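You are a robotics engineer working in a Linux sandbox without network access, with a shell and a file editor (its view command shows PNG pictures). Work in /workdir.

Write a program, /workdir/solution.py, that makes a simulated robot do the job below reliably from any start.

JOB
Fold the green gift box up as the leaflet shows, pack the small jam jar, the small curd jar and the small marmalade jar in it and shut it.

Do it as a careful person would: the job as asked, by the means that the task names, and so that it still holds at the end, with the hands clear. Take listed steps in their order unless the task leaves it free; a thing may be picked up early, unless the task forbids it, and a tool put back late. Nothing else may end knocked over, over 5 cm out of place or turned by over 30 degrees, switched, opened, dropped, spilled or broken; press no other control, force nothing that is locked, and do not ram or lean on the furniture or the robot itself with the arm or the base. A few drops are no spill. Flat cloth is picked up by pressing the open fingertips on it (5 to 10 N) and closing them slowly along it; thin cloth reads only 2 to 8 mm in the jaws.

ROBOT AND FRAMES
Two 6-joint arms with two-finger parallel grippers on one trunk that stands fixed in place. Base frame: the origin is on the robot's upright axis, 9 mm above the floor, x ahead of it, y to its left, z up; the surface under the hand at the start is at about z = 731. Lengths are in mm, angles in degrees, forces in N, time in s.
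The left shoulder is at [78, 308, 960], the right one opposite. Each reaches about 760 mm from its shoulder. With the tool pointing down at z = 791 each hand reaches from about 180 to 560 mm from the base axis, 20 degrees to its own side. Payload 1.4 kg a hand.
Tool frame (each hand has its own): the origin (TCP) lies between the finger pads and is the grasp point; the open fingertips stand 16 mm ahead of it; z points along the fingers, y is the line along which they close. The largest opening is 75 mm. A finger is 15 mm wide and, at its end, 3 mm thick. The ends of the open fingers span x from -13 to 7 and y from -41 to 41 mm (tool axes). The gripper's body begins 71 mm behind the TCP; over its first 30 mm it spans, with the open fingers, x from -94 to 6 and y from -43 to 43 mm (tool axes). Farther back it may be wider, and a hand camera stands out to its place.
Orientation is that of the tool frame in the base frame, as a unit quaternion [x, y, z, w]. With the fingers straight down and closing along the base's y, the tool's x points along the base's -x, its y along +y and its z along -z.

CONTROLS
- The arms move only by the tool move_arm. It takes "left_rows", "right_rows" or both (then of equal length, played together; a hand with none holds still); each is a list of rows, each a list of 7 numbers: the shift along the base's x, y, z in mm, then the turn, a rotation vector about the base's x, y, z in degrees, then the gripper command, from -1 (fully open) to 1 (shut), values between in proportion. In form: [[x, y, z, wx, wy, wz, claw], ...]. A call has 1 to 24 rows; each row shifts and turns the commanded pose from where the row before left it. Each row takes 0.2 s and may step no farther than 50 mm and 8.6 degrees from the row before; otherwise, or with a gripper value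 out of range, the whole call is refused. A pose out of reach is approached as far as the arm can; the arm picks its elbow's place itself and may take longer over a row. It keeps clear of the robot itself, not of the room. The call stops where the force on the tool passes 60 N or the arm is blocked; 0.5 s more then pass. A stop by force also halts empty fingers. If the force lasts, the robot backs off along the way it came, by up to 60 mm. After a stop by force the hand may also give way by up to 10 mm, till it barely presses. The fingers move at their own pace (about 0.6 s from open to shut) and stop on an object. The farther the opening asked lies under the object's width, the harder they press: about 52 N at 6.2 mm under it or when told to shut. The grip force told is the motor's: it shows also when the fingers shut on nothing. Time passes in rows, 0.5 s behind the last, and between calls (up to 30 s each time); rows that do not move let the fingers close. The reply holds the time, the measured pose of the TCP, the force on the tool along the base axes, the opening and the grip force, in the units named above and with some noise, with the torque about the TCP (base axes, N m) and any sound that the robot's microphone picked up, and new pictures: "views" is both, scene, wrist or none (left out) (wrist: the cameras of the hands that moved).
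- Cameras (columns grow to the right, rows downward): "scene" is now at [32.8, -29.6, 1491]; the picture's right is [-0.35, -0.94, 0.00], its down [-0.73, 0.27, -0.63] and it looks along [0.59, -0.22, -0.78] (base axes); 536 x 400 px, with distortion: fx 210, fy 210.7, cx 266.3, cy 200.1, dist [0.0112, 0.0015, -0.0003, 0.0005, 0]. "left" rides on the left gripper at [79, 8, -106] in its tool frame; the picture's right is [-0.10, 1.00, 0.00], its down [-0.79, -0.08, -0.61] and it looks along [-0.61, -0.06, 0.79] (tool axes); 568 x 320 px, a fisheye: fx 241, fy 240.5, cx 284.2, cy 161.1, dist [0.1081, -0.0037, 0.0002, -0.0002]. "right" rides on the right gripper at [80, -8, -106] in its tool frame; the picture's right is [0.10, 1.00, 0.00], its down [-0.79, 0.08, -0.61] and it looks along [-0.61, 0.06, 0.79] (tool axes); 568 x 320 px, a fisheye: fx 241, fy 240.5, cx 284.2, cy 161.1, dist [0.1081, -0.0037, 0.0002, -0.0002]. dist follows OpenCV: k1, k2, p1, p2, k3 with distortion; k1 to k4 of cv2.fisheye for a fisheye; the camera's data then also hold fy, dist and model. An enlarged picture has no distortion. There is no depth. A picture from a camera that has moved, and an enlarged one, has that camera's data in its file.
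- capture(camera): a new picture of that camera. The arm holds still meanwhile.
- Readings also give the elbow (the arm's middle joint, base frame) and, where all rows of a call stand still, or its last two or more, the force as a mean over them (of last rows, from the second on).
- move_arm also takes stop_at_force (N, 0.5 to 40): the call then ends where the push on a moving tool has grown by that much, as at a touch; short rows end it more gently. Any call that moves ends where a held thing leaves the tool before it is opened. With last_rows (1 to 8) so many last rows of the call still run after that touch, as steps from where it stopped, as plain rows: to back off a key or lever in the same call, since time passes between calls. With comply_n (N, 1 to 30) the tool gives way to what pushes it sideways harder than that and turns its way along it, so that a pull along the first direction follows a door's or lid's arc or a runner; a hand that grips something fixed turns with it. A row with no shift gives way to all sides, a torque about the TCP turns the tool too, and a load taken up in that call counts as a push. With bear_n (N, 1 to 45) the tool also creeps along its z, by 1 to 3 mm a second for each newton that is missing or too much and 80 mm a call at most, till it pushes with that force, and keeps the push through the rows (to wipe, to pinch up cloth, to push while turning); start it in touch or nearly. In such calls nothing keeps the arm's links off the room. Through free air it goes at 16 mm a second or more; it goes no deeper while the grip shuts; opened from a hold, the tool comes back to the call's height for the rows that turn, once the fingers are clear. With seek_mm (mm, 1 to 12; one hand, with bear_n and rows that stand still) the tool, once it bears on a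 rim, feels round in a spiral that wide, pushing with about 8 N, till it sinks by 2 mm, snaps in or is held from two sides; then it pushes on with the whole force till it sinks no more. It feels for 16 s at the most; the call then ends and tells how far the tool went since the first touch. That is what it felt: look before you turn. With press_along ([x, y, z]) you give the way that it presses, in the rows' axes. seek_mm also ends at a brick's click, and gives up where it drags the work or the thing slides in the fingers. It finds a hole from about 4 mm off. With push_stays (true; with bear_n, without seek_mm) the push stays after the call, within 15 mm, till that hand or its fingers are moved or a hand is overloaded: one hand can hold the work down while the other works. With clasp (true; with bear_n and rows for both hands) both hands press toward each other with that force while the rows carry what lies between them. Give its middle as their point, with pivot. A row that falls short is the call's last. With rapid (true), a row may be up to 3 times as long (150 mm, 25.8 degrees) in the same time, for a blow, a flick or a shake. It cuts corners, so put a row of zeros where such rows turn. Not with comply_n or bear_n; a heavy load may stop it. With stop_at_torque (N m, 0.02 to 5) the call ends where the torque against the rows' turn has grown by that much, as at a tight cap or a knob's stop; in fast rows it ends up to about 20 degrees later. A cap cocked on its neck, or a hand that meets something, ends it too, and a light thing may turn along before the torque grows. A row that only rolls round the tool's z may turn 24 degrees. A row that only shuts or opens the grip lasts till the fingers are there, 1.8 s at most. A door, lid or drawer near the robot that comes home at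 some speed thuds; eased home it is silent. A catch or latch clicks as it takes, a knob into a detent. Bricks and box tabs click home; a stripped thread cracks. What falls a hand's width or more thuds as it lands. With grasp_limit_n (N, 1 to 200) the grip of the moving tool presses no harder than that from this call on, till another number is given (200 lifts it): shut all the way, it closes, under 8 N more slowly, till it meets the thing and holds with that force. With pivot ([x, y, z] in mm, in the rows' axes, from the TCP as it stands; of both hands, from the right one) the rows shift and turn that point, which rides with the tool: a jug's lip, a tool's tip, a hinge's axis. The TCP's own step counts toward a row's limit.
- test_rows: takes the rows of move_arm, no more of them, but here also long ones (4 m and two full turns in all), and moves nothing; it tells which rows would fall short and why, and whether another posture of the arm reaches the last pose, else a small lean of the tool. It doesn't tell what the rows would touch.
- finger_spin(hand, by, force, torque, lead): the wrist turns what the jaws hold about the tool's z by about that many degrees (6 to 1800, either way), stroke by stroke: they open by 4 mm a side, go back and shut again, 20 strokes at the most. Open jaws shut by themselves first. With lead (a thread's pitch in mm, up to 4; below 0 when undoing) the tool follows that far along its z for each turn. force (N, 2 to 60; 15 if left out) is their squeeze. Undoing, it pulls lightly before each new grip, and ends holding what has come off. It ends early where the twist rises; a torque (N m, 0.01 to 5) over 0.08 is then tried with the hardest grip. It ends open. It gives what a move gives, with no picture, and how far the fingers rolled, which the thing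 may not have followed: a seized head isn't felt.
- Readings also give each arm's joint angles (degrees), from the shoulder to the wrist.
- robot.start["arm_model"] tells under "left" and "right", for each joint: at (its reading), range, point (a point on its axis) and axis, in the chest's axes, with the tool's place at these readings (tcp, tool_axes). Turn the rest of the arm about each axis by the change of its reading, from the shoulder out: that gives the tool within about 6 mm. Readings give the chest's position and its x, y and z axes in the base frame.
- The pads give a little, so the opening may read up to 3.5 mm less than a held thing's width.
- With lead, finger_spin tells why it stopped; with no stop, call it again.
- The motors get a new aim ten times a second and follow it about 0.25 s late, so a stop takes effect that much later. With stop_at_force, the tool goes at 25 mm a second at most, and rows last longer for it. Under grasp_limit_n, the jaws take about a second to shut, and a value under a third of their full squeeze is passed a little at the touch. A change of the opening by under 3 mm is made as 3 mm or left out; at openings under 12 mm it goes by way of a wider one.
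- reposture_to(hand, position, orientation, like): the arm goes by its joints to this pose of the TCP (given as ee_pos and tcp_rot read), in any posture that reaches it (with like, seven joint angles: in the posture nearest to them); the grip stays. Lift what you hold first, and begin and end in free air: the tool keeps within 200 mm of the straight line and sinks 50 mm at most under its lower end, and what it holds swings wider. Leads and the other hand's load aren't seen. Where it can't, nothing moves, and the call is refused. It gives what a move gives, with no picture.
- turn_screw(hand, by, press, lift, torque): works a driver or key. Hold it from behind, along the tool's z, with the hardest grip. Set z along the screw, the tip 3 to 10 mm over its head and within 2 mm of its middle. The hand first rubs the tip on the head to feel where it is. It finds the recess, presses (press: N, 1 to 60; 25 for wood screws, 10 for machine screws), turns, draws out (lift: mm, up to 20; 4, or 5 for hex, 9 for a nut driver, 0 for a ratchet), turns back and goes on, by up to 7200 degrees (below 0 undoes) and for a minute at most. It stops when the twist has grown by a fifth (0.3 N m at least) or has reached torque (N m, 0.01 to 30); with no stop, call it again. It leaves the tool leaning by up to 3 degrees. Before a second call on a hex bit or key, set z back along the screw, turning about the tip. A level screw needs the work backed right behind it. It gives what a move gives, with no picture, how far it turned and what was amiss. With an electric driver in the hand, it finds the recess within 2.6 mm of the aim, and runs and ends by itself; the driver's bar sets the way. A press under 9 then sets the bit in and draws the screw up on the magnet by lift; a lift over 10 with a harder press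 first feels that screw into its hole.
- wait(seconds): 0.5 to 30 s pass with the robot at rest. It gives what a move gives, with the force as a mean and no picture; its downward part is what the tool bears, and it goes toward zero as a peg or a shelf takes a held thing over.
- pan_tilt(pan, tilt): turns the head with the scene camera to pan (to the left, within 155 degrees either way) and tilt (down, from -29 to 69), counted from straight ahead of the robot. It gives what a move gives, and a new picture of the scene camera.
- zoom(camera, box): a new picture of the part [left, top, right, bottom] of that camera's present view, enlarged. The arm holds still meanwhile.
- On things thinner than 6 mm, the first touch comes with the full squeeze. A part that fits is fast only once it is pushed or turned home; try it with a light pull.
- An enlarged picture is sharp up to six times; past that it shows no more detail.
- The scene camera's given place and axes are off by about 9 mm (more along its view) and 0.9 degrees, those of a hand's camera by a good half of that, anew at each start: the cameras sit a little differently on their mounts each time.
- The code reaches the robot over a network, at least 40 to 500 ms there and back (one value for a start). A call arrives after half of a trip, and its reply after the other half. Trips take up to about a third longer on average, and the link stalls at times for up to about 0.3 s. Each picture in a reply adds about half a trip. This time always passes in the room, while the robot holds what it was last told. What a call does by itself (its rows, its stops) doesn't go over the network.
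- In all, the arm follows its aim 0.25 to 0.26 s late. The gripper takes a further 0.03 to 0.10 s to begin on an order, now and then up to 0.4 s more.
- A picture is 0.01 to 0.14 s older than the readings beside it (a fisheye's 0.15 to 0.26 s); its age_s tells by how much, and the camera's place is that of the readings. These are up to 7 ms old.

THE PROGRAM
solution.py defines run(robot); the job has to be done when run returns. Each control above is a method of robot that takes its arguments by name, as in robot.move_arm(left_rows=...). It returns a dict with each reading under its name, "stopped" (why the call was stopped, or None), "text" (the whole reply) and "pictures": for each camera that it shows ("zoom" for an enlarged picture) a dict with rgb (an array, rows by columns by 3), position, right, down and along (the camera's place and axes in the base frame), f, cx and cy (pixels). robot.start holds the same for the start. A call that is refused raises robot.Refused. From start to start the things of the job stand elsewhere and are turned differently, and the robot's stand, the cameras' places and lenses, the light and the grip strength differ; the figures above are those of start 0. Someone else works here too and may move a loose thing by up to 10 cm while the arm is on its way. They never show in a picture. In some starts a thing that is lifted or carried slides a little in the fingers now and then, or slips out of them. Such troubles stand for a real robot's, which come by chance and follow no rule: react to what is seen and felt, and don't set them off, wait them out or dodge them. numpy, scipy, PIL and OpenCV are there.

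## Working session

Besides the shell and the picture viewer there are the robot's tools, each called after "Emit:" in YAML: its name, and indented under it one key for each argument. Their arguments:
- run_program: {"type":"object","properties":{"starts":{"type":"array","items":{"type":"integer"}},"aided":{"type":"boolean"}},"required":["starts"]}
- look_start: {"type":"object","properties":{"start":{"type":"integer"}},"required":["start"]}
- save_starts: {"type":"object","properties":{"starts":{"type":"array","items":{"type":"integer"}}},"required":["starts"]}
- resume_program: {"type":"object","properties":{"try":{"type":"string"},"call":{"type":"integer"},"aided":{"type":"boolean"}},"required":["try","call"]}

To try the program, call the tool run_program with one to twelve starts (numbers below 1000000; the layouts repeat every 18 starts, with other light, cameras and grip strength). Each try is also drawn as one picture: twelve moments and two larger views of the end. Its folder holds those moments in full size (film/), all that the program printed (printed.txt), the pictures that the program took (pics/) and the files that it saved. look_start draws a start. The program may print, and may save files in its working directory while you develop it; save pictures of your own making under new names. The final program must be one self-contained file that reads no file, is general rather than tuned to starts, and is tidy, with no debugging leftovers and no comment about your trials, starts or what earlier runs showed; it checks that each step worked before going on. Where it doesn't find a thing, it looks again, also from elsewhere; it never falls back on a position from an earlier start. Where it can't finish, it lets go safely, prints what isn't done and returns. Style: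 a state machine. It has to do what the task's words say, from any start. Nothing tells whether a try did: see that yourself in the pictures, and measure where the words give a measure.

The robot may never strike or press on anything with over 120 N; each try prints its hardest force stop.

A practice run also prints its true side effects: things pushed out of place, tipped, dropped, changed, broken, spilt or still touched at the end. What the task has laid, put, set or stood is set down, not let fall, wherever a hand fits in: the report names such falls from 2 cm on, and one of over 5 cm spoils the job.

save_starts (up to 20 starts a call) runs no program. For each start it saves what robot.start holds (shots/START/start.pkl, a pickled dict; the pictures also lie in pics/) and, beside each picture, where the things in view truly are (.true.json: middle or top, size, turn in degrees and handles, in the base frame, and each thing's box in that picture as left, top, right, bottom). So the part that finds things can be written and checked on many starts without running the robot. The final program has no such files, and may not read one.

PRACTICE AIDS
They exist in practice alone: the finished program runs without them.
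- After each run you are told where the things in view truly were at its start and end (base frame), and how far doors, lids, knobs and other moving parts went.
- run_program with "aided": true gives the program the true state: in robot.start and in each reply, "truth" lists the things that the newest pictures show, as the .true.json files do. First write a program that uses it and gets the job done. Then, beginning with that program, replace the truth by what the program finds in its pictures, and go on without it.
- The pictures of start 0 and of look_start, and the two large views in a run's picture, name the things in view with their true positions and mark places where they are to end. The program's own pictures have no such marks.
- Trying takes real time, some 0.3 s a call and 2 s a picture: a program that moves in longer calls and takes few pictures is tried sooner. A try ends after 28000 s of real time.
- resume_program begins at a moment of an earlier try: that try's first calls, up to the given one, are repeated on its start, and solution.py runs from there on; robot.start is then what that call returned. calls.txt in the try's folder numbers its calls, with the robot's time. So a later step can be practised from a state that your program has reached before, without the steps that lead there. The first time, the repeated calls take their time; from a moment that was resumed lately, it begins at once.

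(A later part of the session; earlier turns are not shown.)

```bash
cd /workdir && cat dev/ops.py
```

```text
def M(hand,P): return P if hand=='right' else mirror(P)
OTHER={'left':'right','right':'left'}
def easy(hand,tip,extra=0):
    """world pose with the fingertips at tip, comfortable for the arm"""
    tip=np.asarray(tip,float);d=tip[:2]-SHOULDER[hand][:2];far=np.linalg.norm(d);d=d/far
    lean=-d*np.clip((far-430)/4+extra,0,60)+vec(np.clip((290-tip[0])/1.7,0,40),0)
    return hand_pose(tip,math.degrees(math.atan2(d[1],d[0])),lean)
def rest_pose(r,h): return inverse(r.box)@hand_pose([320,330 if h=='left' else -330,r.box[2,3]+180],0)
def place(r,x,y,yaw): return frame((x,y,r.box[2,3]),turn(yaw*Z))
def panel(r,name,angle): return panel_frames({**r.folds,name:angle})[name]
def reaching(hand,tip,extra=0):
    tip=np.asarray(tip,float);d=tip[:2]-SHOULDER[hand][:2];far=np.linalg.norm(d)
    return hand_pose(tip,0,-d/far*np.clip((far-430)/4+extra,0,60)+vec(np.clip((290-tip[0])/1.7,0,40),0))
def drag(r,spots,B1,press=15):
    B0=r.box
    def P(h,t,z=3): return inverse(r.box)@reaching(h,carry(between(B0,B1,t),[*spots[h],z]))
    r.move(**{h:[Goal(P(h,0,80),0),P(h,0,14)] for h in HANDS});look(r,"left");look(r,"right");B0=r.box
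    r.move(**{h:Goal(P(h,0),push=-2*Z) for h in HANDS},speed=30);r.move(**{h:Goal(P(h,0),push=-press*Z) for h in HANDS},speed=80)
    was=[r.pose(h)[:3,3]*(1,1,0) for h in HANDS]
    n=math.ceil(max(abs(wrap(heading(B1)-heading(B0)))/15,np.linalg.norm(B1[:3,3]-B0[:3,3])/80))
    def G(h,t):
        d=(P(h,t+.01)[:3,3]-P(h,t)[:3,3])*100;return Goal(P(h,t),push=press*(.35*d/max(15,np.linalg.norm(d))-Z))
    r.move(**{h:[G(h,t) for t in np.linspace(0,1,n+1)] for h in HANDS},speed=100)
    print('lag',*[r.lag(h) for h in HANDS])
    now=[r.pose(h)[:3,3]*(1,1,0) for h in HANDS];r.relax(*HANDS)
    r.move(**{h:[up(r.pose(h),15),up(r.pose(h),100)] for h in HANDS})
    a,b=was[1]-was[0],now[1]-now[0];R=turn(math.degrees(math.atan2(b[1],b[0])-math.atan2(a[1],a[0]))*Z)
    r.expect_box(B0@frame((now[0]+now[1])/2-R@(was[0]+was[1])/2,R),8,3);print('expect',r.box[:3,3],heading(r.box))
    look(r,'left');look(r,'right');r.rep('dragged')
def look(r,h,**a):
    n,m=r.look(h,**a);b=r.T['']
    print(f'  look {h[0]} {n}/{m} err',r.box[:2,3]-b['centre'][:2],f"{wrap(heading(r.box)-b['yaw']):.1f}",*[f"{SHORT(k)}={r.folds[k]:.0f}/{r.T.get(k,b).get('now',b.get('tilt',0)):.0f}" for k in a.get('free',())])
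    if n<.5*m: r.mark();raise Trouble('lost')
def crack(r,h,name,edge,out,toe,top,side=0*Z,w=74):
    """edge: a point on the free edge of the flat blank"""
    axis=np.cross(out,Z);edge=vec(*edge,0);P=about(edge+3*out,-2.4*axis)@up(about(edge,side)@hand_pose(edge+(3-w/2)*out,toe),6*sin(np.linalg.norm(side)))
    r.move(**{h:[Goal(back_off(P,60),w),up(P,12)]});look(r,h);r.settle(h)
    def G(P,inner,outer,op):
        a=P[:3,1]*np.sign(P[:3,1]@out)*w/2000
        return Goal(P,op,inner+outer,np.cross(a,outer-inner))
    def tips():
        P=r.pose(h);a=P[:3,1]*np.sign(P[:3,1]@out)*r.width(h)/2;return f"in {P[:3,3]-a} out {P[:3,3]+a} grip {r.reply[h+'_gripper_force']} w {r.width(h)} F {r.force(h)}"
    r.move(**{h:G(P,-Z,-Z,w)},speed=30);r.move(**{h:G(P,-32*Z-2*out,-4*Z,w)},speed=100);print(tips(),r.reply[h+'_force'])
    P=nudged(P,np.r_[-1.5*out,0,0,0])
    r.move(**{h:G(P,-32*Z-5*out,-4*Z,0)},grasp_limit_n=20,rest=2);print(tips())
    pivot=edge-(w-3)*out+3*Z
    for a in (10,25,40,top):
        r.move(**{h:[G(about(pivot,b*axis)@P,-35*Z-5*out,4*Z,0) for b in (a-7,a)]},speed=100);print(tips())
    r.rep('cracked',h,cam=h)
    Q=about(pivot,top*axis)@P
    r.move(**{h:G(Q,-10*Z,0*Z,75)},rest=1)
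    r.move(**{h:[Q,nudged(Q,np.r_[-25*Q[:3,2],0,0,0]),back_off(P,80)]},grasp_limit_n=200)
def back_off(P,d): return P@frame((0,0,-d))
F=vec(0,-HALF_Y,BOARD/2)
def pointing(tip,axis,camera):
    z=-unit(axis);x=unit(camera-z*(camera@z));return frame(tip,np.column_stack([x,np.cross(z,x),z]))
def grip_pose(h,a,u,tilt,toe): return about(F,-(a-90)*X)@M(h,hand_pose([u,-HALF_Y,39.5],toe,(tilt,0)))
def holding(P,down=0,torque=0,push=0*Z):
    H=vec(P[0,3],*F[1:]);f=push-down*Z
    return Goal(P,None,f,np.cross((H-P[:3,3])/1000,f)-torque*X)
def pinch(r,h,grip):
    def at():
        P=grip_pose(h,92,*grip);a=r.folds['front'];return frame((0,-55*cos(a)-1.5,63*sin(a)-63))@P
    r.move(**{h:[Goal(up(at(),95),36),up(at(),45)]});look(r,h,free=['front'],doubt=5)
    r.move(**{h:[up(at(),35),at()]},speed=100)
    r.move(**{h:Goal(at(),0)},grasp_limit_n=200,rest=2);r.rep('pinched',h,cam=h)
def let_go(r,h):
    P=r.pose(h);r.move(**{h:[P,Goal(P,30)]},rest=1);r.move(**{h:[back_off(P,45),up(back_off(P,45),50)]})
def slide(r,h,goal,B1):
    B0=r.box;n=math.ceil(max(abs(wrap(heading(B1)-heading(B0)))/20,np.linalg.norm(B1[:3,3]-B0[:3,3])/100))
    r.move(**{h:[goal._replace(pose=inverse(B0)@between(B0,B1,(i+1)/n)@goal.pose) for i in range(n)]},speed=120)
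    r.expect_box(B1,5,2);r.goal[h]=goal
def fold_front(r,h,top=145):
    g=(30,20,180);pinch(r,h,g)
    r.move(**{h:[holding(grip_pose(h,b,*g),6,.002*b) for b in np.linspace(50,top,8)]},speed=100);r.rep('over',h,cam=h)
    a=.6*(top-16)
    r.move(**{h:[holding(grip_pose(h,b,*g),4,.004*(b-a)) for b in np.linspace(top-10,a,5)]},speed=100);r.folds['front']=a
    let_go(r,h);r.estimate.box_may_have_moved(6,2);look(r,h,free=['front'],doubt=5)


def fresh(r):
    v=r.estimate.values[:4].copy();r.estimate=Estimate();r.estimate.values[:4]=v;r.estimate.covariance[2,2]=1;r.estimate.box_may_have_moved(3,1)
    r.trim={h:np.zeros(6) for h in HANDS}
def bring(r,B1):
    for _ in range(5):
        d=wrap(heading(B1)-heading(r.box));far=np.linalg.norm((B1-r.box)[:2,3])
        if abs(d)<5 and far<15: return
        n=math.ceil(abs(d)/75+1e-6);a=90-d/n/2-heading(r.box);s=105*vec(cos(a),sin(a))
        drag(r,{'left':s,'right':-s},between(r.box,B1,1/n))
def pusher(h,tip,e,side): return M(h,pointing(tip,vec(sin(side),cos(e)*cos(side),sin(e)*cos(side)),X))
def press(r,h,P,force=22):
    r.move(**{h:[Goal(up(P,80),0),up(P,14)]});look(r,h)
    r.move(**{h:Goal(P,push=-2*Z)},speed=30);r.move(**{h:Goal(P,push=-force*Z)},speed=100);r.estimate.box_may_have_moved(4,1)
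def lift_off(r,h,z=80):
    P=r.pose(h);r.move(**{h:[P,up(P,20)]},speed=60);r.move(**{h:up(P,z)})
def wall_stroke(h,d,u,side,steps,radius=52,bias=0):
    """d=1: back wall; steps: (angle, hand elevation, force)"""
    out=[]
    for t,e,f in steps:
        along,n=vec(0,d*cos(t),sin(t)),vec(0,-d*sin(t),cos(t))
        out.append(Goal(pusher(h,vec(u,d*HALF_Y,1.5)+radius*along-4.2*n,90-d*(90-e),side),0,f*n+min(f,12)*bias*along))
    return out

def raise_front(r,h,u=-30):
    o=OTHER[h];press(r,h,pusher(h,vec(u,31,4),61,15))
    path=wall_stroke(h,-1,u,10,[(8,45,0),(25,45,1),(45,45,3),(65,45,4),(90,45,4.5),(115,45,5),(136,55,7),(146,60,19),(157,63,27)]);P=path[0].pose
    r.move(**{o:[Goal(frame((0,-35,70))@P,0),frame((0,-30,8))@P]});look(r,o,free=['front'],doubt=4);r.move(**{o:frame((0,-22,0))@P});r.settle(o)
    r.move(**{o:path},speed=80,rest=2);r.folds['front']=157;r.rep('front',o,cam=o)
    path=wall_stroke(h,-1,u,10,[(148,60,8),(130,50,3),(105,50,1),(85,45,0),(65,45,0)]);r.folds.update({'front':90,'left front ear':-35,'right front ear':-35})
    r.move(**{o:path+[frame((0,-40,70))@path[-1].pose]},speed=100);look(r,o,free=['front','left front ear','right front ear'],doubt=6);r.mark()
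def hold_for_back(r,h,u=0):
    o=OTHER[h];P=pusher(h,vec(u,-24,4),107,18)
    lift_off(r,h,60);r.move(**{h:pusher(h,vec(u,200,110),45,10)});r.estimate.box_may_have_moved(3,1)
    press(r,o,P,22);r.rep('left alone',o,cam=o);r.mark()
def raise_back(r,h,u=0):
    o=OTHER[h]
    def chain(t,p,c,e,f):
        fr=panel_frames({'back':t,'lid':p,'flap':r.folds['flap']});v=END_Y-c;T=fr['flap' if v>FLAP_Y else 'lid' if v>LID_Y else 'back']
        return Goal(pusher(h,carry(T,[u,v,-2.7]),e,10),0,f*T[:3,2])
    P=pusher(h,vec(u,END_Y-12,5),38,10)
    r.move(**{h:[frame((0,25,70))@P,frame((0,25,10))@P]});look(r,h,free=['flap'],doubt=4);r.move(**{h:frame((0,20,0))@P});r.settle(h)
    r.move(**{h:[P]+[chain(*a) for a in [(10,7,14,32,.5),(20,14,22,30,.7),(35,18,30,30,.9),(55,15,32,30,1.1),(80,12,32,35,1.4)]]},speed=100);r.rep('chain',h,cam='scene')
    r.folds.update(back=38,lid=2)
    r.move(**{h:[chain(*a) for a in [(48,25,32,30,.5),(33,15,30,30,0),(20,8,25,30,0)]]+[pusher(h,vec(u,170,25),33,10)]},speed=120)
    r.move(**{h:wall_stroke(h,1,u,10,[(25,30,0),(45,30,1),(65,32,2)],58)},speed=80);H=r.goal[o]
    for steps in ([(78,32,3),(90,32,4),(100,33,8),(112,36,11)],[(124,41,11),(136,46,12)],[(146,50,21),(157,53,29)]):
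        r.move(**{h:wall_stroke(h,1,u,10,steps,59,.15),o:[H._replace(push=H.push+.4*f*sin(t)*Y) for t,e,f in steps]},speed=70,rest=1);r.rep('back',h,o,cam='scene')
    r.folds.update(back=157,lid=-62)
    steps=[(148,52,9),(130,46,3),(105,38,1),(85,33,0),(65,30,0)]
    r.move(**{h:wall_stroke(h,1,u,10,steps,58),o:H},speed=100);r.folds.update({'back':88,'lid':-32,'left back ear':-35,'right back ear':-35})
    r.move(**{h:frame((0,130,30))@r.goal[h].pose});lift_off(r,o,100);r.estimate.box_may_have_moved(3,1);look(r,o,free=['front','back','lid','flap'],doubt=8);r.rep('free',cam='scene');r.mark()
def MG(h,G):
    if h=='right': return G
    if not isinstance(G,Goal): return mirror(G)
    return Goal(mirror(G.pose),G.opening,G.push*(-1,1,1),G.twist*(1,-1,-1))
def carry_box(r,h,B1):
    g=(30,25,180);pinch(r,h,g)
    G=holding(grip_pose(h,88,*g),1,.04);r.move(**{h:G});slide(r,h,G,B1);r.folds['front']=78
    let_go(r,h);look(r,h,free=['front','back','lid'],doubt=5)
def ear(r,h,d):
    wall='back' if d>0 else 'front';name=f'{h} {wall} ear';low=78 if r.folds[f'{OTHER[h]} {wall} ear']<-20 else 60-4*d
    def G(phi,f=0,gap=5,reach=34,lift=0):
        T=panel_frames({wall:min(r.folds[wall],np.interp(phi,[40,140],[95,low])),f'right {wall} ear':phi})[f'right {wall} ear']
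        lean=(np.interp(phi,[90,150],[22,12]),-12) if d<0 else (np.interp(phi,[20,70],[34,20]),-22)
        return MG(h,Goal(hand_pose(carry(T,[EAR_X+reach,d*76,-gap])+lift*Z,32 if d<0 else np.interp(phi,[20,70],[60,32]),lean),0,f*T[:3,2]))
    def K(phi,du,dv,z=13):
        E=carry(panel_frames({wall:r.folds[wall],'right back ear':phi})['right back ear'],[137,72,0])
        return M(h,hand_pose((E[0]+du,E[1]+dv,z),88,(52,-15)))
    a=r.folds[name];r.move(**{h:[G(a+25,0,0,85,70),G(a,0,5,75)] if d<0 else [K(a,45,-50,70),K(a,30,10,22)]});look(r,h,free=[wall,name],doubt=6)
    a=r.folds[name];r.move(**{h:[G(a,0,18,65),G(a,0,18)] if d<0 else [K(a,15,22,16),K(a,-18,22)]});r.settle(h,tolerance=2.5)
    first=[] if d<0 else [K(a,-18,10),K(max(a,0),-18,8,15)];a=a if d<0 else max(a,0)+25
    r.move(**{h:first+[G(p,np.interp(p,[-35,5,158],[0,1,3])) for p in np.linspace(a,158,8)]},speed=80,rest=1);r.rep('in',h,cam=h)
    r.move(**{h:[G(130,1.3),G(100),G(70,0,8),G(55,0,15,45,70)]},speed=110);r.folds.update({name:88,wall:low+2})
    look(r,h,free=[wall,name],doubt=7);r.mark()
def body_gap(W):
    c=carry(W,[-20,0,-103]);h=(c[2]-850)/100;return c[0]-247+36.5*h+13*max(h,-1.4)**2
def comfy(hand,tip):
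    d=unit(tip[:2]-SHOULDER[hand][:2]);toe=math.degrees(math.atan2(d[1],d[0]))
    poses=[hand_pose(tip,toe,-d*a if a>0 else vec(-a,0)) for a in sorted(range(-25,66,5),key=lambda a:abs(a-8))]
    return max(poses,key=lambda W:min(joint_margin(hand,W),body_gap(W)-15,18))
def via(r,h,tip): return inverse(r.box)@comfy(h,carry(r.box,tip))
def ears(r,h):
    o=OTHER[h]
    r.move(**{h:M(h,hand_pose((170,-60,110),60,(20,-10)))})
    r.move(**{o:via(r,o,(-110 if h=='right' else 110,-20,150))})
    press(r,o,M(h,hand_pose((-42,-5,4),90,(-18,-20))),22)
    ear(r,h,-1);ear(r,h,1);lift_off(r,o,110);r.estimate.box_may_have_moved(3,1)
def side_point(angles,c,off=-3.5,v=-6):
    T=panel_frames(dict(zip(('right outer','right top','right inner'),angles)))['right inner']
    return carry(T,[INNER_X+c,v,off]),T[:3,2]
def ear_grip(h,w,a=90):
    p=carry(panel_frames({'back':w,'right back ear':a})['right back ear'],[EAR_X+29,HALF_Y+28,1.5])
    return M(h,hand_pose(p,90,(0,60-w)))
def ear_held(h,w,f):
    P=ear_grip(h,w);return Goal(P,None,f,X*(np.cross(vec(0,HALF_Y,0)-P[:3,3],f)[0]/1000+.03))
def hold_ear(r,h):
    n=f'{h} back ear'
    def at(): return ear_grip(h,r.folds['back'],r.folds[n])
    r.move(**{h:Goal(frame((0,-20,65))@at(),32)});look(r,h,free=['back','front',n],doubt=5)
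    r.move(**{h:[frame((0,-15,40))@at(),at()]},speed=100);r.settle(h,tolerance=2);r.move(**{h:Goal(at(),0)},rest=2)
    r.move(**{h:[ear_held(h,w,-f*Z) for w,f in zip(np.linspace(r.folds['back'],85,4),(1,4,10,20))]},speed=80);r.folds['back']=86;r.rep('ear held',h,cam=h)
    r.estimate.box_may_have_moved(5,2)
HOLD=(45,32,180)
def side_goal(h,a,c,f,dip,lean):
    p,n=side_point(a,c);return MG(h,Goal(hand_pose(p,90,lean),0,f*vec(-cos(dip),0,-sin(dip))))
def side_names(h): return [f'{h} {n}' for n in ('outer','top','inner')]
def side_raise(r,h,a=90,t=.06):
    o=OTHER[h];names=side_names(h)
    P=M(h,hand_pose((END_X+25,-25,9),90,(48,-15)));r.move(**{h:[Goal(up(P,90),0),up(P,15)]})
    pinch(r,o,HOLD);H=grip_pose(o,a,*HOLD);r.move(**{o:[holding(H,2,t),up(grip_pose(o,82,*HOLD),30)]});r.folds['front']=90
    r.move(**{h:[P,M(h,hand_pose((END_X-16,-25,9),90,(48,-15)))]},speed=100);r.rep('under',h,o,cam=h)
    r.move(**{o:[holding(H,2,t),holding(H,14,t)]},speed=80);r.rep('down',h,o,cam=h)
    steps=[((15,5,5),45,.4,-65,(48,-15)),((40,8,8),42,.7,-35,(50,-15)),((62,8,6),40,1,-10,(52,-20)),((84,10,8),40,1.3,10,(52,-25))]
    r.move(**{h:[side_goal(h,*a) for a in steps]},speed=100);r.rep('raised',h,cam='scene')
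    r.move(**{h:[side_goal(h,(a,4,3),40,0,0,(52,-20)) for a in (62,45,28)]});r.folds.update(zip(names,(46,3,2)));r.estimate.box_may_have_moved(5,2);look(r,h,free=names,doubt=5);r.mark()
def over_side(r,h): return M(h,hand_pose((190,-15,140),90,(22,-18)))
def curl_goal(h,u,z,lam,w,push=(0,0),op=None):
    c=vec(u-w/2*cos(lam),4,z+w/2*sin(lam))
    return MG(h,Goal(about(c,lam*Y)@hand_pose(c,90,(0,-22)),w if op is None else op,vec(push[0],0,push[1])))
def against(r,h,goals,**a):
    o=OTHER[h];H=r.goal[o];r.move(**{h:goals,o:[H._replace(push=H.push-.6*g.push[0]*X) for g in goals]},**a);r.goal[o]=H
def side_curl(r,h):
    o=OTHER[h];names=side_names(h)
    r.move(**{h:curl_goal(h,200,22,62,45)});look(r,h,free=names+['back','front'],doubt=4);r.mark()
    against(r,h,[curl_goal(h,*a) for a in [(175,25,62,45),(145,40,64,56,(-1,0)),(118,46,65,60,(-1.7,-.5)),(96,43,62,57,(-3,-3)),(95,40,48,47,(-2,-5.5)),(95,46,30,35,(-1.2,-8)),(95,42,14,31,(-1,-8)),(95,28,4,30,(-1,-7)),(95,12,-3,32,(-1,-5))]],speed=60,rest=2);r.rep('curled',h,cam='scene');r.mark()
    side_seat(r,h)
def side_seat(r,h):
    o=OTHER[h];names=side_names(h)
    def rep(t):
        r.call('capture',camera=h);print(r.n,t,[r.T[n]['now'] for n in side_names(h)],r.pose(h)[:3,3],r.force(h),r.width(h),r.reply[h+'_gripper_force'])
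    against(r,h,[curl_goal(h,95,13,-3,22,(-1,-1)),curl_goal(h,95,14,-2,10,(0,0),8)],rest=2);rep('squeezed')
    against(r,h,[curl_goal(h,95,12,-3,10,(6,-10),8)],speed=60,rest=2);rep('pushed')
    against(r,h,[curl_goal(h,103,6,-5,18,(6,-7))],speed=20,rest=2);rep('slid')
    against(r,h,[curl_goal(h,103,8,-2,20),curl_goal(h,105,10,0,30),curl_goal(h,105,90,0,30)],speed=100);rep('up')
    r.folds.update(zip(names,(90,80,100)));r.estimate.box_may_have_moved(5,2);look(r,h,free=names,doubt=6);r.mark()
    let_go(r,o);r.move(**{o:over_side(r,o)})
    P=M(h,hand_pose((85,0,66),15,(0,-10)))
    r.move(**{h:[Goal(up(P,25),0),up(P,8)]});look(r,h);r.settle(h)
    r.move(**{h:[Goal(P,push=-2*Z),Goal(P,push=-15*Z)]},speed=30,rest=1);rep('pressed')
    lift_off(r,h,60);r.folds.update(zip(names,(90,92,88)));rep('off');r.mark()
def wing_grip(h,lid,a,skew=0,back=0,b=25):
    T=panel_frames({'back':89,'lid':lid,'right wing':a})['right wing']
    return M(h,back_off(T@about(vec(WING_X+38,0,1.5),-skew*Y)@pointing((WING_X+24,LID_Y+58,1.5),vec(cos(b),sin(b),0),X),back))
def fold_wings(r):
    lid=r.folds['lid']
    r.move(**{h:Goal(wing_grip(h,lid,0,35,65),56) for h in HANDS})
    for h in HANDS: look(r,h,free=['lid'],doubt=4)
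    lid=r.folds['lid']
    r.move(**{h:[wing_grip(h,lid,0,35),Goal(wing_grip(h,lid,35),0)] for h in HANDS},speed=100,rest=3);r.rep('wings held',*HANDS,cam='scene')
    r.move(**{h:[Goal(wing_grip(h,lid,a),push=-2*Z) for a in A] for h,A in zip(HANDS,((60,85,112,112,85,58,55,55,58),(35,35,35,35,60,85,112,112,85)))},speed=100);r.rep('wings',*HANDS,cam='scene')
    r.move(**{h:[wing_grip(h,lid,57)]+[Goal(wing_grip(h,lid,55),36),None,wing_grip(h,lid,55,back=75)] for h in HANDS},speed=100)
    r.folds.update({'left wing':57,'right wing':57});r.estimate.box_may_have_moved(6,2)
    for h in HANDS: look(r,h,free=['lid',h+' wing'],doubt=5)
    r.mark()
def flap_grip(h,lid,a,skew=0,back=0):
    T=panel_frames({'back':89,'lid':lid,'flap':a})['flap']
    return M(h,back_off(T@about(vec(0,END_Y-12,1.5),skew*X)@pointing((40,END_Y-24,1.5),vec(sin(42),cos(42),0),X),back))
def rim_press(h): return M(h,hand_pose((87,-14,66),25,(18,-12)))
def fold_flap(r,h):
    o=OTHER[h];lid,a=r.folds['lid'],r.folds['flap'];k=30-lid-a
    r.move(**{x:over_side(r,x) for x in HANDS})
    press(r,o,rim_press(o),18);r.move(**{h:[Goal(flap_grip(h,lid,a,k+25,110),50),flap_grip(h,lid,a,k,60)]});look(r,h,free=['lid','flap'],doubt=4);lid,a=r.folds['lid'],r.folds['flap']
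    r.move(**{h:[flap_grip(h,lid,a,k),Goal(flap_grip(h,lid-10,a+k+10),0)]},speed=100,rest=3);r.rep('flap held',h,cam='scene');r.folds.update(lid=-60,flap=125)
    r.move(**{h:[flap_grip(h,*x) for x in ((-52,100),(-60,128))]},speed=100,rest=1);r.rep('flap',h,cam='scene')
    r.move(**{h:[flap_grip(h,*x) for x in ((-52,100),(-35,68),(-10,64),(16,58),(2,62))]+[Goal(flap_grip(h,2,62),36),None,flap_grip(h,2,62,0,40),up(flap_grip(h,2,62,-15,40),35)]},speed=100)
    r.folds.update(lid=0,flap=64);lift_off(r,o,60);look(r,h,free=['lid','flap'],doubt=6);r.mark()
def two_tips(a,b,wrist,camera,push=0*Z):
    y=unit(b-a);z=-unit(wrist-y*(wrist@y));x=np.cross(y,z);s=np.sign(x@camera)
    return Goal(frame((a+b)/2,np.column_stack([s*x,s*y,z])),float(np.linalg.norm(b-a)),push)
def corner(h,lid,a,u,clear,w,f=0,g=0,b=33):
    T=panel_frames({'back':89,'lid':lid})['lid'];p=vec(u,LID_Y+66,-3-clear)
    return MG(h,Goal(T@about(p,-a*Y)@pointing(p+w/2*Z,vec(cos(b),sin(b),0),Y),w,f*T[:3,2]-g*X))
def enter_wings(r):
    lid=r.folds['lid']
    r.move(**{h:Goal(up(corner(h,lid,2,165,8,48).pose,15),46) for h in HANDS})
    for h in HANDS: look(r,h,free=['lid',h+' wing'],doubt=4)
    lid=r.folds['lid']
    for x in [(lid,0,125,12,46),(lid,-5,68,7,46,0,2),(20,-10,66,0,42,1.2,2),(42,-18,62,0,40,1.7,1.5),(55,-35,60,0,50,1.7,0,32),(72,-50,58,0,62,1.7,0,25)]:
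        r.move(**{h:corner(h,*x) for h in HANDS},speed=80,rest=1);r.folds.update({'lid':x[0],'left wing':105 if x[0]<50 else 88,'right wing':105 if x[0]<50 else 88});r.rep(f'{x}',*HANDS,cam='scene')
    r.move(**{h:[corner(h,58,-45,58,0,62),corner(h,38,-40,58,4,62),corner(h,38,-30,160,30,62)] for h in HANDS});r.folds['lid']=40;r.estimate.box_may_have_moved(8,3)
    for h in HANDS: look(r,h,free=['lid','flap'],doubt=6)
    r.mark()
def pack_jar(r,h,p,slot):
    P=inverse(r.box)@easy(h,vec(*p,r.box[2,3]+20),5)
    r.move(**{h:[Goal(up(P,110),75),P]});r.settle(h);r.move(**{h:Goal(P,0)},grasp_limit_n=20,rest=5)
    toe=heading(P)+180;Q=frame(vec(*slot,23.5),turn(((180 if h=='right' else 0)-toe)*Z)@P[:3,:3])
    r.move(**{h:[up(P,100),up(Q,90)]});look(r,h);r.move(**{h:up(Q,50)});r.settle(h);r.move(**{h:Goal(Q,push=-Z)},speed=50);r.rep('placed',h,cam=h)
    r.move(**{h:[Goal(Q,52),None,None,up(Q,110),over_side(r,h)]},grasp_limit_n=200)
def tuck_goal(h,lid,a,w=0,clear=0,f=0,g=0):
    F=panel_frames({'back':89,'lid':lid,'flap':a})
    p,q=carry(F['lid'],(40,LID_Y+72,-3-clear)),carry(F['flap'],(40,FLAP_Y+28,-1))
    if w>0: q=p+w*vec(0,-cos(12),-sin(12))
    if w<0: p=q+w*vec(0,-cos(25),-sin(25))
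    return MG(h,two_tips(p,q,vec(.45,0,1),X,f*F['lid'][:3,2]+g*F['flap'][:3,2]))
def tuck(r,h):
    o=OTHER[h];r.move(**{x:over_side(r,x) for x in HANDS})
    press(r,o,M(o,hand_pose((90,-10,66),70,(20,-8))),16)
    G=tuck_goal(h,r.folds['lid'],r.folds['flap'],-40);r.move(**{h:G._replace(pose=back_off(G.pose,55))});look(r,h,free=['lid','flap'],doubt=4);lid,a=r.folds['lid'],r.folds['flap']
    for x in [(lid,a,-40),(lid+3,95,-40,0,0,2),(48,120,0,0,1,5),(66,116,0,0,3,5),(76,100,52,0,3),(90,90,52,0,4),(91,90,52,0,14)]:
        r.move(**{h:tuck_goal(h,*x)},speed=60,rest=2);r.folds.update(lid=x[0],flap=x[1]);r.rep(f'{x}',h,cam='scene')
    r.mark();lift_off(r,h,80);r.rep('released',h,cam='scene');r.move(**{h:over_side(r,h)});lift_off(r,o,80);r.call('wait',seconds=20);r.rep('end',cam='scene');r.mark()
```

```bash
cd /workdir && cat src/b_cam.py src/c_arm.py src/d_see.py
```

```text
# ---------------------------------------------------------------- pictures

class Picture:
    """A picture with its lens; pose is the camera's frame as the robot reads it."""

    def __init__(self, data):
        self.rgb = np.asarray(data["rgb"], np.float32)
        self.height, self.width = self.rgb.shape[:2]
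        axes = np.column_stack([data["right"], data["down"], data["along"]])
        self.pose = frame(data["position"], Rotation.from_matrix(axes).as_matrix())
        self.focal = vec(data["f"], data.get("fy", data["f"]))
        self.centre = vec(data["cx"], data["cy"])
        self.model = data.get("model")
        self.dist = np.asarray(data.get("dist", np.zeros(5)), float)

    def project(self, points):
        """Pixels of points given in the camera's frame."""
        x, y, z = np.asarray(points, float).T
        k = self.dist
        if self.model == "fisheye":
            radius = np.hypot(x, y) + 1e-9
            angle = np.minimum(np.arctan2(radius, z), 1.75)
            a2 = angle * angle
            scale = angle * (1 + a2 * (k[0] + a2 * (k[1] + a2 * (k[2] + a2 * k[3])))) / radius
            x, y = x * scale, y * scale
        else:
            z = np.maximum(z, 1.0)
            x, y = np.clip(x / z, -4, 4), np.clip(y / z, -4, 4)
            r2 = x * x + y * y
            scale = 1 + r2 * (k[0] + r2 * (k[1] + r2 * k[4]))
            x, y = (x * scale + 2 * k[2] * x * y + k[3] * (r2 + 2 * x * x),
                    y * scale + 2 * k[3] * x * y + k[2] * (r2 + 2 * y * y))
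        return np.stack([x, y], -1) * self.focal + self.centre

    def rays(self, pixels):
        """Unit directions, in the camera's frame, of the pixels."""
        pixels = np.asarray(pixels, float).reshape(-1, 1, 2)
        K = np.array([[self.focal[0], 0, self.centre[0]], [0, self.focal[1], self.centre[1]], [0, 0, 1]])
        undo = cv2.fisheye.undistortPoints if self.model == "fisheye" else cv2.undistortPoints
        rays = at_height(undo(pixels, K, self.dist)[:, 0], 1.0)
        return rays / np.linalg.norm(rays, axis=1, keepdims=True)

    def holds(self, pixels, margin):
        inside = np.all((pixels > margin) & (pixels < vec(self.width, self.height) - 1 - margin), -1)
        if self.model == "fisheye":
            inside &= np.linalg.norm((pixels - self.centre) / self.focal, axis=-1) < 1.2
        return inside

    def colours(self, pixels):
        return sample(self.rgb, pixels)


def sample(image, pixels):
    """Values of the image at an array of pixels whose last axis is (column, row)."""
    pixels = np.asarray(pixels, np.float32)
    if pixels.ndim == 2:
        return sample(image, pixels[:, None])[:, 0]
    return cv2.remap(image, pixels[..., 0], pixels[..., 1], cv2.INTER_LINEAR, borderMode=cv2.BORDER_REPLICATE)


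def greenness(rgb):
    """About 0.3 on the card and about 0 on anything grey."""
    r, g, b = np.moveaxis(rgb, -1, 0)
    return (g - 0.75 * r - 0.25 * b) / (g + r + 20.0)


def steepest_rise(profiles, offsets, allowed=True):
    """Where each row of profiles rises most, to a fraction of a step, and by how much."""
    rise = np.zeros_like(profiles)
    rise[:, 2:-2] = profiles[:, 4:] + profiles[:, 3:-1] - profiles[:, 1:-3] - profiles[:, :-4]
    best = np.clip(np.argmax(rise * allowed, 1), 1, len(offsets) - 2)
    rows = np.arange(len(profiles))
    before, peak, after = rise[rows, best - 1], rise[rows, best], rise[rows, best + 1]
    shift = np.clip(0.5 * (after - before) / np.maximum(2 * peak - before - after, 1e-6), -1, 1)
    strength = (rise * allowed)[rows, best]
    return offsets[best] + shift * (offsets[1] - offsets[0]), strength


def solve(residuals, values, spread, tolerance, rounds=3):
    """Robust least squares; spread is how far each value is expected to lie from zero."""
    values = np.array(values, float)
    for _ in range(rounds):
        error = residuals(values)
        jacobian = np.column_stack([(residuals(values + 1e-2 * step) - error) / 1e-2
                                    for step in np.eye(len(values))])
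        change = np.zeros(len(values))
        for _ in range(4):
            weight = 1 / (1 + ((error + jacobian @ change) / tolerance) ** 2) / tolerance ** 2
            information = jacobian.T @ (jacobian * weight[:, None]) + np.diag(1 / spread ** 2)
            change = -np.linalg.solve(information, jacobian.T @ (weight * error) + values / spread ** 2)
        values += change
    return values, np.linalg.inv(information)


# ---------------------------------------------------------------- arms
# A hand's pose is the frame of its fingertips: the tool's axes, with the
# origin midway between the ends of the fingers.

TIP = frame((0.5, 0, 15.5))
FULL_OPENING = 75.0
SHOULDER = {"left": vec(60, 300, 960), "right": vec(60, -300, 960)}
SHOULDER_OUT, UPPER_ARM, FOREARM, FOREARM_BEND, WRIST_LINK = 20.0, 264.0, 252.2, 13.76, 74.0
WRIST_TO_TIP = vec(44.0, 0, 166.0) + TIP[:3, 3]
LOWEST = vec(-140, -88, 2, -88, -88, -118)
HIGHEST = vec(140, 118, 175, 88, 88, 118)
STIFFNESS = np.radians(vec(80, 80, 80, 10, 10, 10))  # N m for each degree that a joint gives
FRICTION = vec(0.15, 0.33, 0.3, 0.25, 0.25, 0.2)  # degrees that a joint trails its aim


def joints_for(hand, pose):
    """Swing, shoulder, elbow, pitch, yaw and roll for a pose; None if it is too far."""
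    axes = pose[:3, :3]
    wrist = pose[:3, 3] - axes @ WRIST_TO_TIP - SHOULDER[hand]
    swing = math.degrees(math.atan2(wrist[1], wrist[0]))
    back = turn(-swing * Z)
    wrist, axes = back @ wrist, back @ axes
    pitch = math.degrees(math.atan2(axes[0, 2], axes[2, 2])) % 360
    yaw = math.degrees(math.asin(np.clip(-axes[1, 2], -1, 1)))
    rest = (turn(pitch * Y) @ turn(yaw * X)).T @ axes
    roll = math.degrees(math.atan2(rest[1, 0], rest[0, 0]))
    out, up = wrist[0] - SHOULDER_OUT - WRIST_LINK * sin(pitch), wrist[2] - WRIST_LINK * cos(pitch)
    straight = (out * out + up * up - UPPER_ARM ** 2 - FOREARM ** 2) / (2 * UPPER_ARM * FOREARM)
    if abs(straight) >= 1:
        return None
    bend = math.degrees(math.acos(straight))
    shoulder = math.degrees(math.atan2(out, up)
                            - math.atan2(FOREARM * sin(bend), UPPER_ARM + FOREARM * cos(bend)))
    elbow = bend + FOREARM_BEND
    return vec(swing, shoulder, elbow, pitch - shoulder - elbow, yaw, roll)


def link_frames(hand, q):
    """Frames at the six joints and, last, at the fingertips."""
    steps = ((SHOULDER[hand], Z), (SHOULDER_OUT * X, Y), (UPPER_ARM * Z, Y),
             (FOREARM * vec(-sin(FOREARM_BEND), 0, cos(FOREARM_BEND)), Y),
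             (WRIST_LINK * Z, X), (0 * Z, Z))
    frames = [np.eye(4)]
    for (shift, axis), angle in zip(steps, q):
        frames.append(frames[-1] @ frame(shift, turn(axis * angle)))
    return frames[1:] + [frames[-1] @ frame(WRIST_TO_TIP)]


def tip_levers(hand, q):
    """Torque on each joint for each N, and for each N m, at the fingertips (base axes)."""
    *links, tip = link_frames(hand, q)
    axes = np.array([link[:3, axis] for link, axis in zip(links, (2, 1, 1, 1, 0, 2))])
    return np.array([np.cross(axes, [tip[:3, 3] - link[:3, 3] for link in links]) / 1000, axes])


def joint_margin(hand, pose):
    """Degrees between the pose and the nearest end of a joint."""
    q = joints_for(hand, pose)
    if q is None:
        return -90.0
    return float(min((q - LOWEST).min(), (HIGHEST - q).min(), q[2] - FOREARM_BEND - 20))


def hand_pose(tip, toe, lean=(0, 0)):
    """Fingers down at tip, their slanted edge toward the heading toe (degrees).

    lean: degrees by which the wrist is then tipped toward x and toward y.
    """
    upright = turn(toe * Z) @ np.diag([-1.0, 1.0, -1.0])
    return frame(tip, turn((-lean[1], lean[0], 0)) @ upright)


def finger_edges(opening):
    """Points on the fingers' outline as the hand's camera sees it, and the directions there."""
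    corners = np.array([(6.3, 21, -59.5), (6.3, 7.4, -27.1), (6.3, 2.7, -0.3), (6.3, 0, -0.3),
                        (-6.2, 0, -0.3), (-34.3, 1.35, -31.5)]) + (0, opening / 2 + 0.5, 0)
    spans = ((8, 0.03, 0.9), (8, 0.1, 0.92), (2, 0.4, 0.6), (3, 0.3, 0.8), (10, 0.1, 1.0))
    points, directions = [], []
    for side in (-1, 1):
        ends = corners * (1, side, 1)
        for a, b, (count, first, last) in zip(ends, ends[1:], spans):
            points += [a + (b - a) * t for t in np.linspace(first, last, count)]
            directions += [side * unit(b - a)] * count
    return np.array(points), np.array(directions)


def nudged(pose, change):
    """The pose shifted by change[:3] and turned about its own origin by change[3:]."""
    return frame(pose[:3, 3] + change[:3], turn(change[3:6]) @ pose[:3, :3])


def image_normals(picture, points, directions):
    pixels = picture.project(points)
    along = picture.project(points + 0.3 * directions) - pixels
    along /= np.linalg.norm(along, axis=1, keepdims=True) + 1e-9
    return pixels, np.column_stack([-along[:, 1], along[:, 0]])


def calibrate_mount(picture, nominal, opening):
    """Where the camera truly sits on the hand, from the open fingers in its picture.

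    Returns that frame and the share of the fingers' outline that fits it.
    """
    points, directions = finger_edges(opening)
    change = np.zeros(6)
    for reach in (20, 14, 9, 5, 3):
        view = inverse(nudged(nominal, change))
        pixels, normals = image_normals(picture, carry(view, points), directions @ view[:3, :3].T)
        offsets = np.arange(-reach, reach + 0.1, 0.5)
        light = picture.colours(pixels[:, None] + offsets[:, None] * normals[:, None]).max(-1)
        found, strength = steepest_rise(light, offsets, np.roll(light, 4, 1) < 95)
        seen = pixels + found[:, None] * normals

        def residuals(c):
            now = picture.project(carry(inverse(nudged(nominal, c)), points))
            return ((now - seen) * normals).sum(1)[strength > 25]

        change, _ = solve(residuals, change, vec(4, 4, 4, 0.3, 0.3, 0.3), reach / 6)
    return nudged(nominal, change), np.sum(abs(residuals(change)) < 0.6) / len(points)


# ---------------------------------------------------------------- the box in pictures

def draw_panel_map():
    """The number of the panel at each half millimetre of the flat blank; -1 beside it."""
    drawn = np.full((1201, 1201), -1, np.int8)
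    for number, (*_, outline) in enumerate(PANELS.values()):
        cv2.fillPoly(drawn, [np.round((np.array(outline) + 300) * 2).astype(np.int32)], number)
    return drawn


PANEL_MAP = draw_panel_map()
NARROW, WIDE = (14, 8, 4, 2.5), (30, 20, 12, 6, 2.5)  # pixels within which an edge is sought, round by round
RIMS = {name: along_outline(panel[3], 4.0) for name, panel in PANELS.items()}


def panel_at(points):
    cells = np.clip(np.round((points[..., :2] + 300) * 2), 0, 1200).astype(int)
    return PANEL_MAP[cells[..., 1], cells[..., 0]]


def panels_met(frames, eye, rays):
    """The panel that each ray meets first (-1: none), and whether it is green there or a cut edge."""
    nearest, met, green = np.full(len(rays), np.inf), np.full(len(rays), -1), np.zeros(len(rays), bool)
    for number, (name, T) in enumerate(frames.items()):
        outline = np.array(PANELS[name][3])
        start, way = carry(inverse(T), eye), rays @ T[:3, :3] + 1e-9
        low, high = (np.r_[outline.min(0), 0] - start) / way, (np.r_[outline.max(0), BOARD] - start) / way
        enter, leave = np.minimum(low, high), np.maximum(low, high).min(1)
        which = np.flatnonzero((enter.max(1) < leave) & (leave > 0))
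        steps = np.linspace(enter.max(1)[which], leave[which], 7, axis=1)
        points = start + steps[..., None] * way[which, None]
        inside = panel_at(points) == number
        rows, first = np.arange(len(which)), inside.argmax(1)
        across = way[which] / np.linalg.norm(way[which, :2], axis=1, keepdims=True)
        on_face = (first == 0) & (enter[which].argmax(1) == 2)
        on_crease = panel_at(points[rows, first] - 1.5 * across) >= 0
        nearer = inside.any(1) & (steps[rows, first] < nearest[which])
        nearest[which[nearer]] = steps[rows, first][nearer]
        met[which[nearer]], green[which[nearer]] = number, (on_face | on_crease)[nearer]
    return met, green


def green_outline(picture, camera, folds):
    """Where green should end in the picture of a camera whose pose in the box frame is given.

    Rows of: panel number, point on the flat blank, its pixel, outward normal in the picture.
    """
    frames, view, eye = panel_frames(folds), inverse(camera), camera[:3, 3]
    rows = []
    for number, (name, T) in enumerate(frames.items()):
        points, directions = RIMS[name]
        for z in (0, BOARD):
            flat = at_height(points, z)
            rows.append(np.column_stack([np.full(len(flat), number), flat, carry(T, flat),
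                                         at_height(directions, 0) @ T[:3, :3].T]))
    rows = np.concatenate(rows)
    rows = rows[picture.holds(picture.project(carry(view, rows[:, 4:7])), 4)]
    rays = rows[:, 4:7] - eye
    rays /= np.linalg.norm(rays, axis=1, keepdims=True)
    aside = np.cross(rays, rows[:, 7:])
    slant = np.linalg.norm(aside, axis=1, keepdims=True)
    aside /= (slant + 1e-9) * picture.focal[0]
    met, green = map(np.array, zip(*[panels_met(frames, eye, rays + step * aside) for step in (-2.5, -0.7, 0.7, 2.5)]))
    ends = (green[0] == green[1]) & (green[1] != green[2]) & (green[2] == green[3])
    ends &= (met[1:3] == rows[:, 0]).any(0) & (slant[:, 0] > 0.2)
    pixels = picture.project(rays @ view[:3, :3].T * 100)
    along = picture.project((rays + 1e-3 * rows[:, 7:]) @ view[:3, :3].T * 100) - pixels
    normals = along[:, ::-1] * (-1, 1) / (np.linalg.norm(along, axis=1, keepdims=True) + 1e-12)
    outward = picture.project((rays + aside) @ view[:3, :3].T * 100) - pixels
    normals *= np.sign((normals * outward).sum(1) * (green[1] - 0.5))[:, None]
    return np.column_stack([rows[:, :4], pixels, normals])[ends]


def unmistakable(pixels, normals, reach):
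    """Which outline points have no like edge beside them."""
    apart = pixels[None] - pixels[:, None]
    across = abs((apart * normals[:, None]).sum(-1))
    along = abs((apart * normals[:, None, ::-1] * (1, -1)).sum(-1))
    return ~((across > 2) & (across < reach) & (along < 4) & (normals @ normals.T > 0.8)).any(1)


def find_card_edges(picture, pixels, normals, reach):
    """Along each normal, the place where green ends, whether it does, and whether a hand hides it."""
    offsets = np.arange(-reach - 2, reach + 3.1, 0.5)
    rgb = picture.colours(pixels[:, None] + offsets[:, None] * normals[:, None])
    green, dark = greenness(rgb) > 0.12, rgb.max(-1) < 70
    allowed = np.roll(green, 4, 1) & ~np.roll(green, -4, 1) & ~np.roll(dark, -5, 1) & (abs(offsets) <= reach)
    found, strength = steepest_rise(rgb @ vec(0.75, -1, 0.25).astype(np.float32), offsets, allowed)
    return pixels + found[:, None] * normals, strength > 14, (dark & ~green)[:, abs(offsets) < 3].mean(1) > 0.3


class Fit(NamedTuple):
    change: np.ndarray
    covariance: np.ndarray
    fitting: int
    sought: int

    @property
    def share(self):
        return self.fitting / (self.sought + 10)


def fit_box(picture, camera, folds, free, prior):
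    """Fits the camera's pose in the box frame, and the free folds, to the outline of the green.

    prior is the covariance of these unknowns.
    """
    root = np.linalg.cholesky(prior)

    def state(values):
        change = root @ values
        return nudged(camera, change), {**folds, **{name: folds[name] + d for name, d in zip(free, change[6:])}}

    def fit_from(values, reaches):
        for reach in reaches:
            rows = green_outline(picture, *state(values))
            rows = rows[unmistakable(rows[:, 4:6], rows[:, 6:8], 1.5 * reach)]
            if not len(rows):
                return Fit(np.zeros(len(prior)), prior, 0, 0)
            seen, found, hidden = find_card_edges(picture, rows[:, 4:6], rows[:, 6:8], reach)
            rows, seen = rows[found], seen[found]

            def residuals(v):
                pose, angles = state(v)
                T = np.array(list(panel_frames(angles).values()))[rows[:, 0].astype(int)]
                points = np.einsum("nij,nj->ni", T[:, :3, :3], rows[:, 1:4]) + T[:, :3, 3]
                return ((picture.project(carry(inverse(pose), points)) - seen) * rows[:, 6:8]).sum(1)

            values, covariance = solve(residuals, values, np.full(len(values), 0.4), max(0.6, reach / 5), 2)
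        return Fit(root @ values, root @ covariance @ root.T / 0.4 ** 2,
                   int(np.sum(abs(residuals(values)) < 1.2)), int(np.sum(found | ~hidden)))

    best = max((fit_from(np.zeros(len(prior)), reaches) for reaches in (NARROW, WIDE)), key=lambda fit: fit.share)
    for step in np.eye(len(prior))[6:][np.diag(root)[6:] > 3]:
        for size in (1, -1, 2.5, -2.5):
            if best.share < 0.88:
                start = np.linalg.solve(root, best.change * (1 - step)) + size * step
                best = max(best, fit_from(start, NARROW), key=lambda fit: fit.share)
    for step in np.eye(len(prior))[:2]:
        for size in (2, -2):
            if best.share < 0.8:
                best = max(best, fit_from(np.linalg.solve(root, best.change) + size * step, WIDE), key=lambda fit: fit.share)
    return best
```

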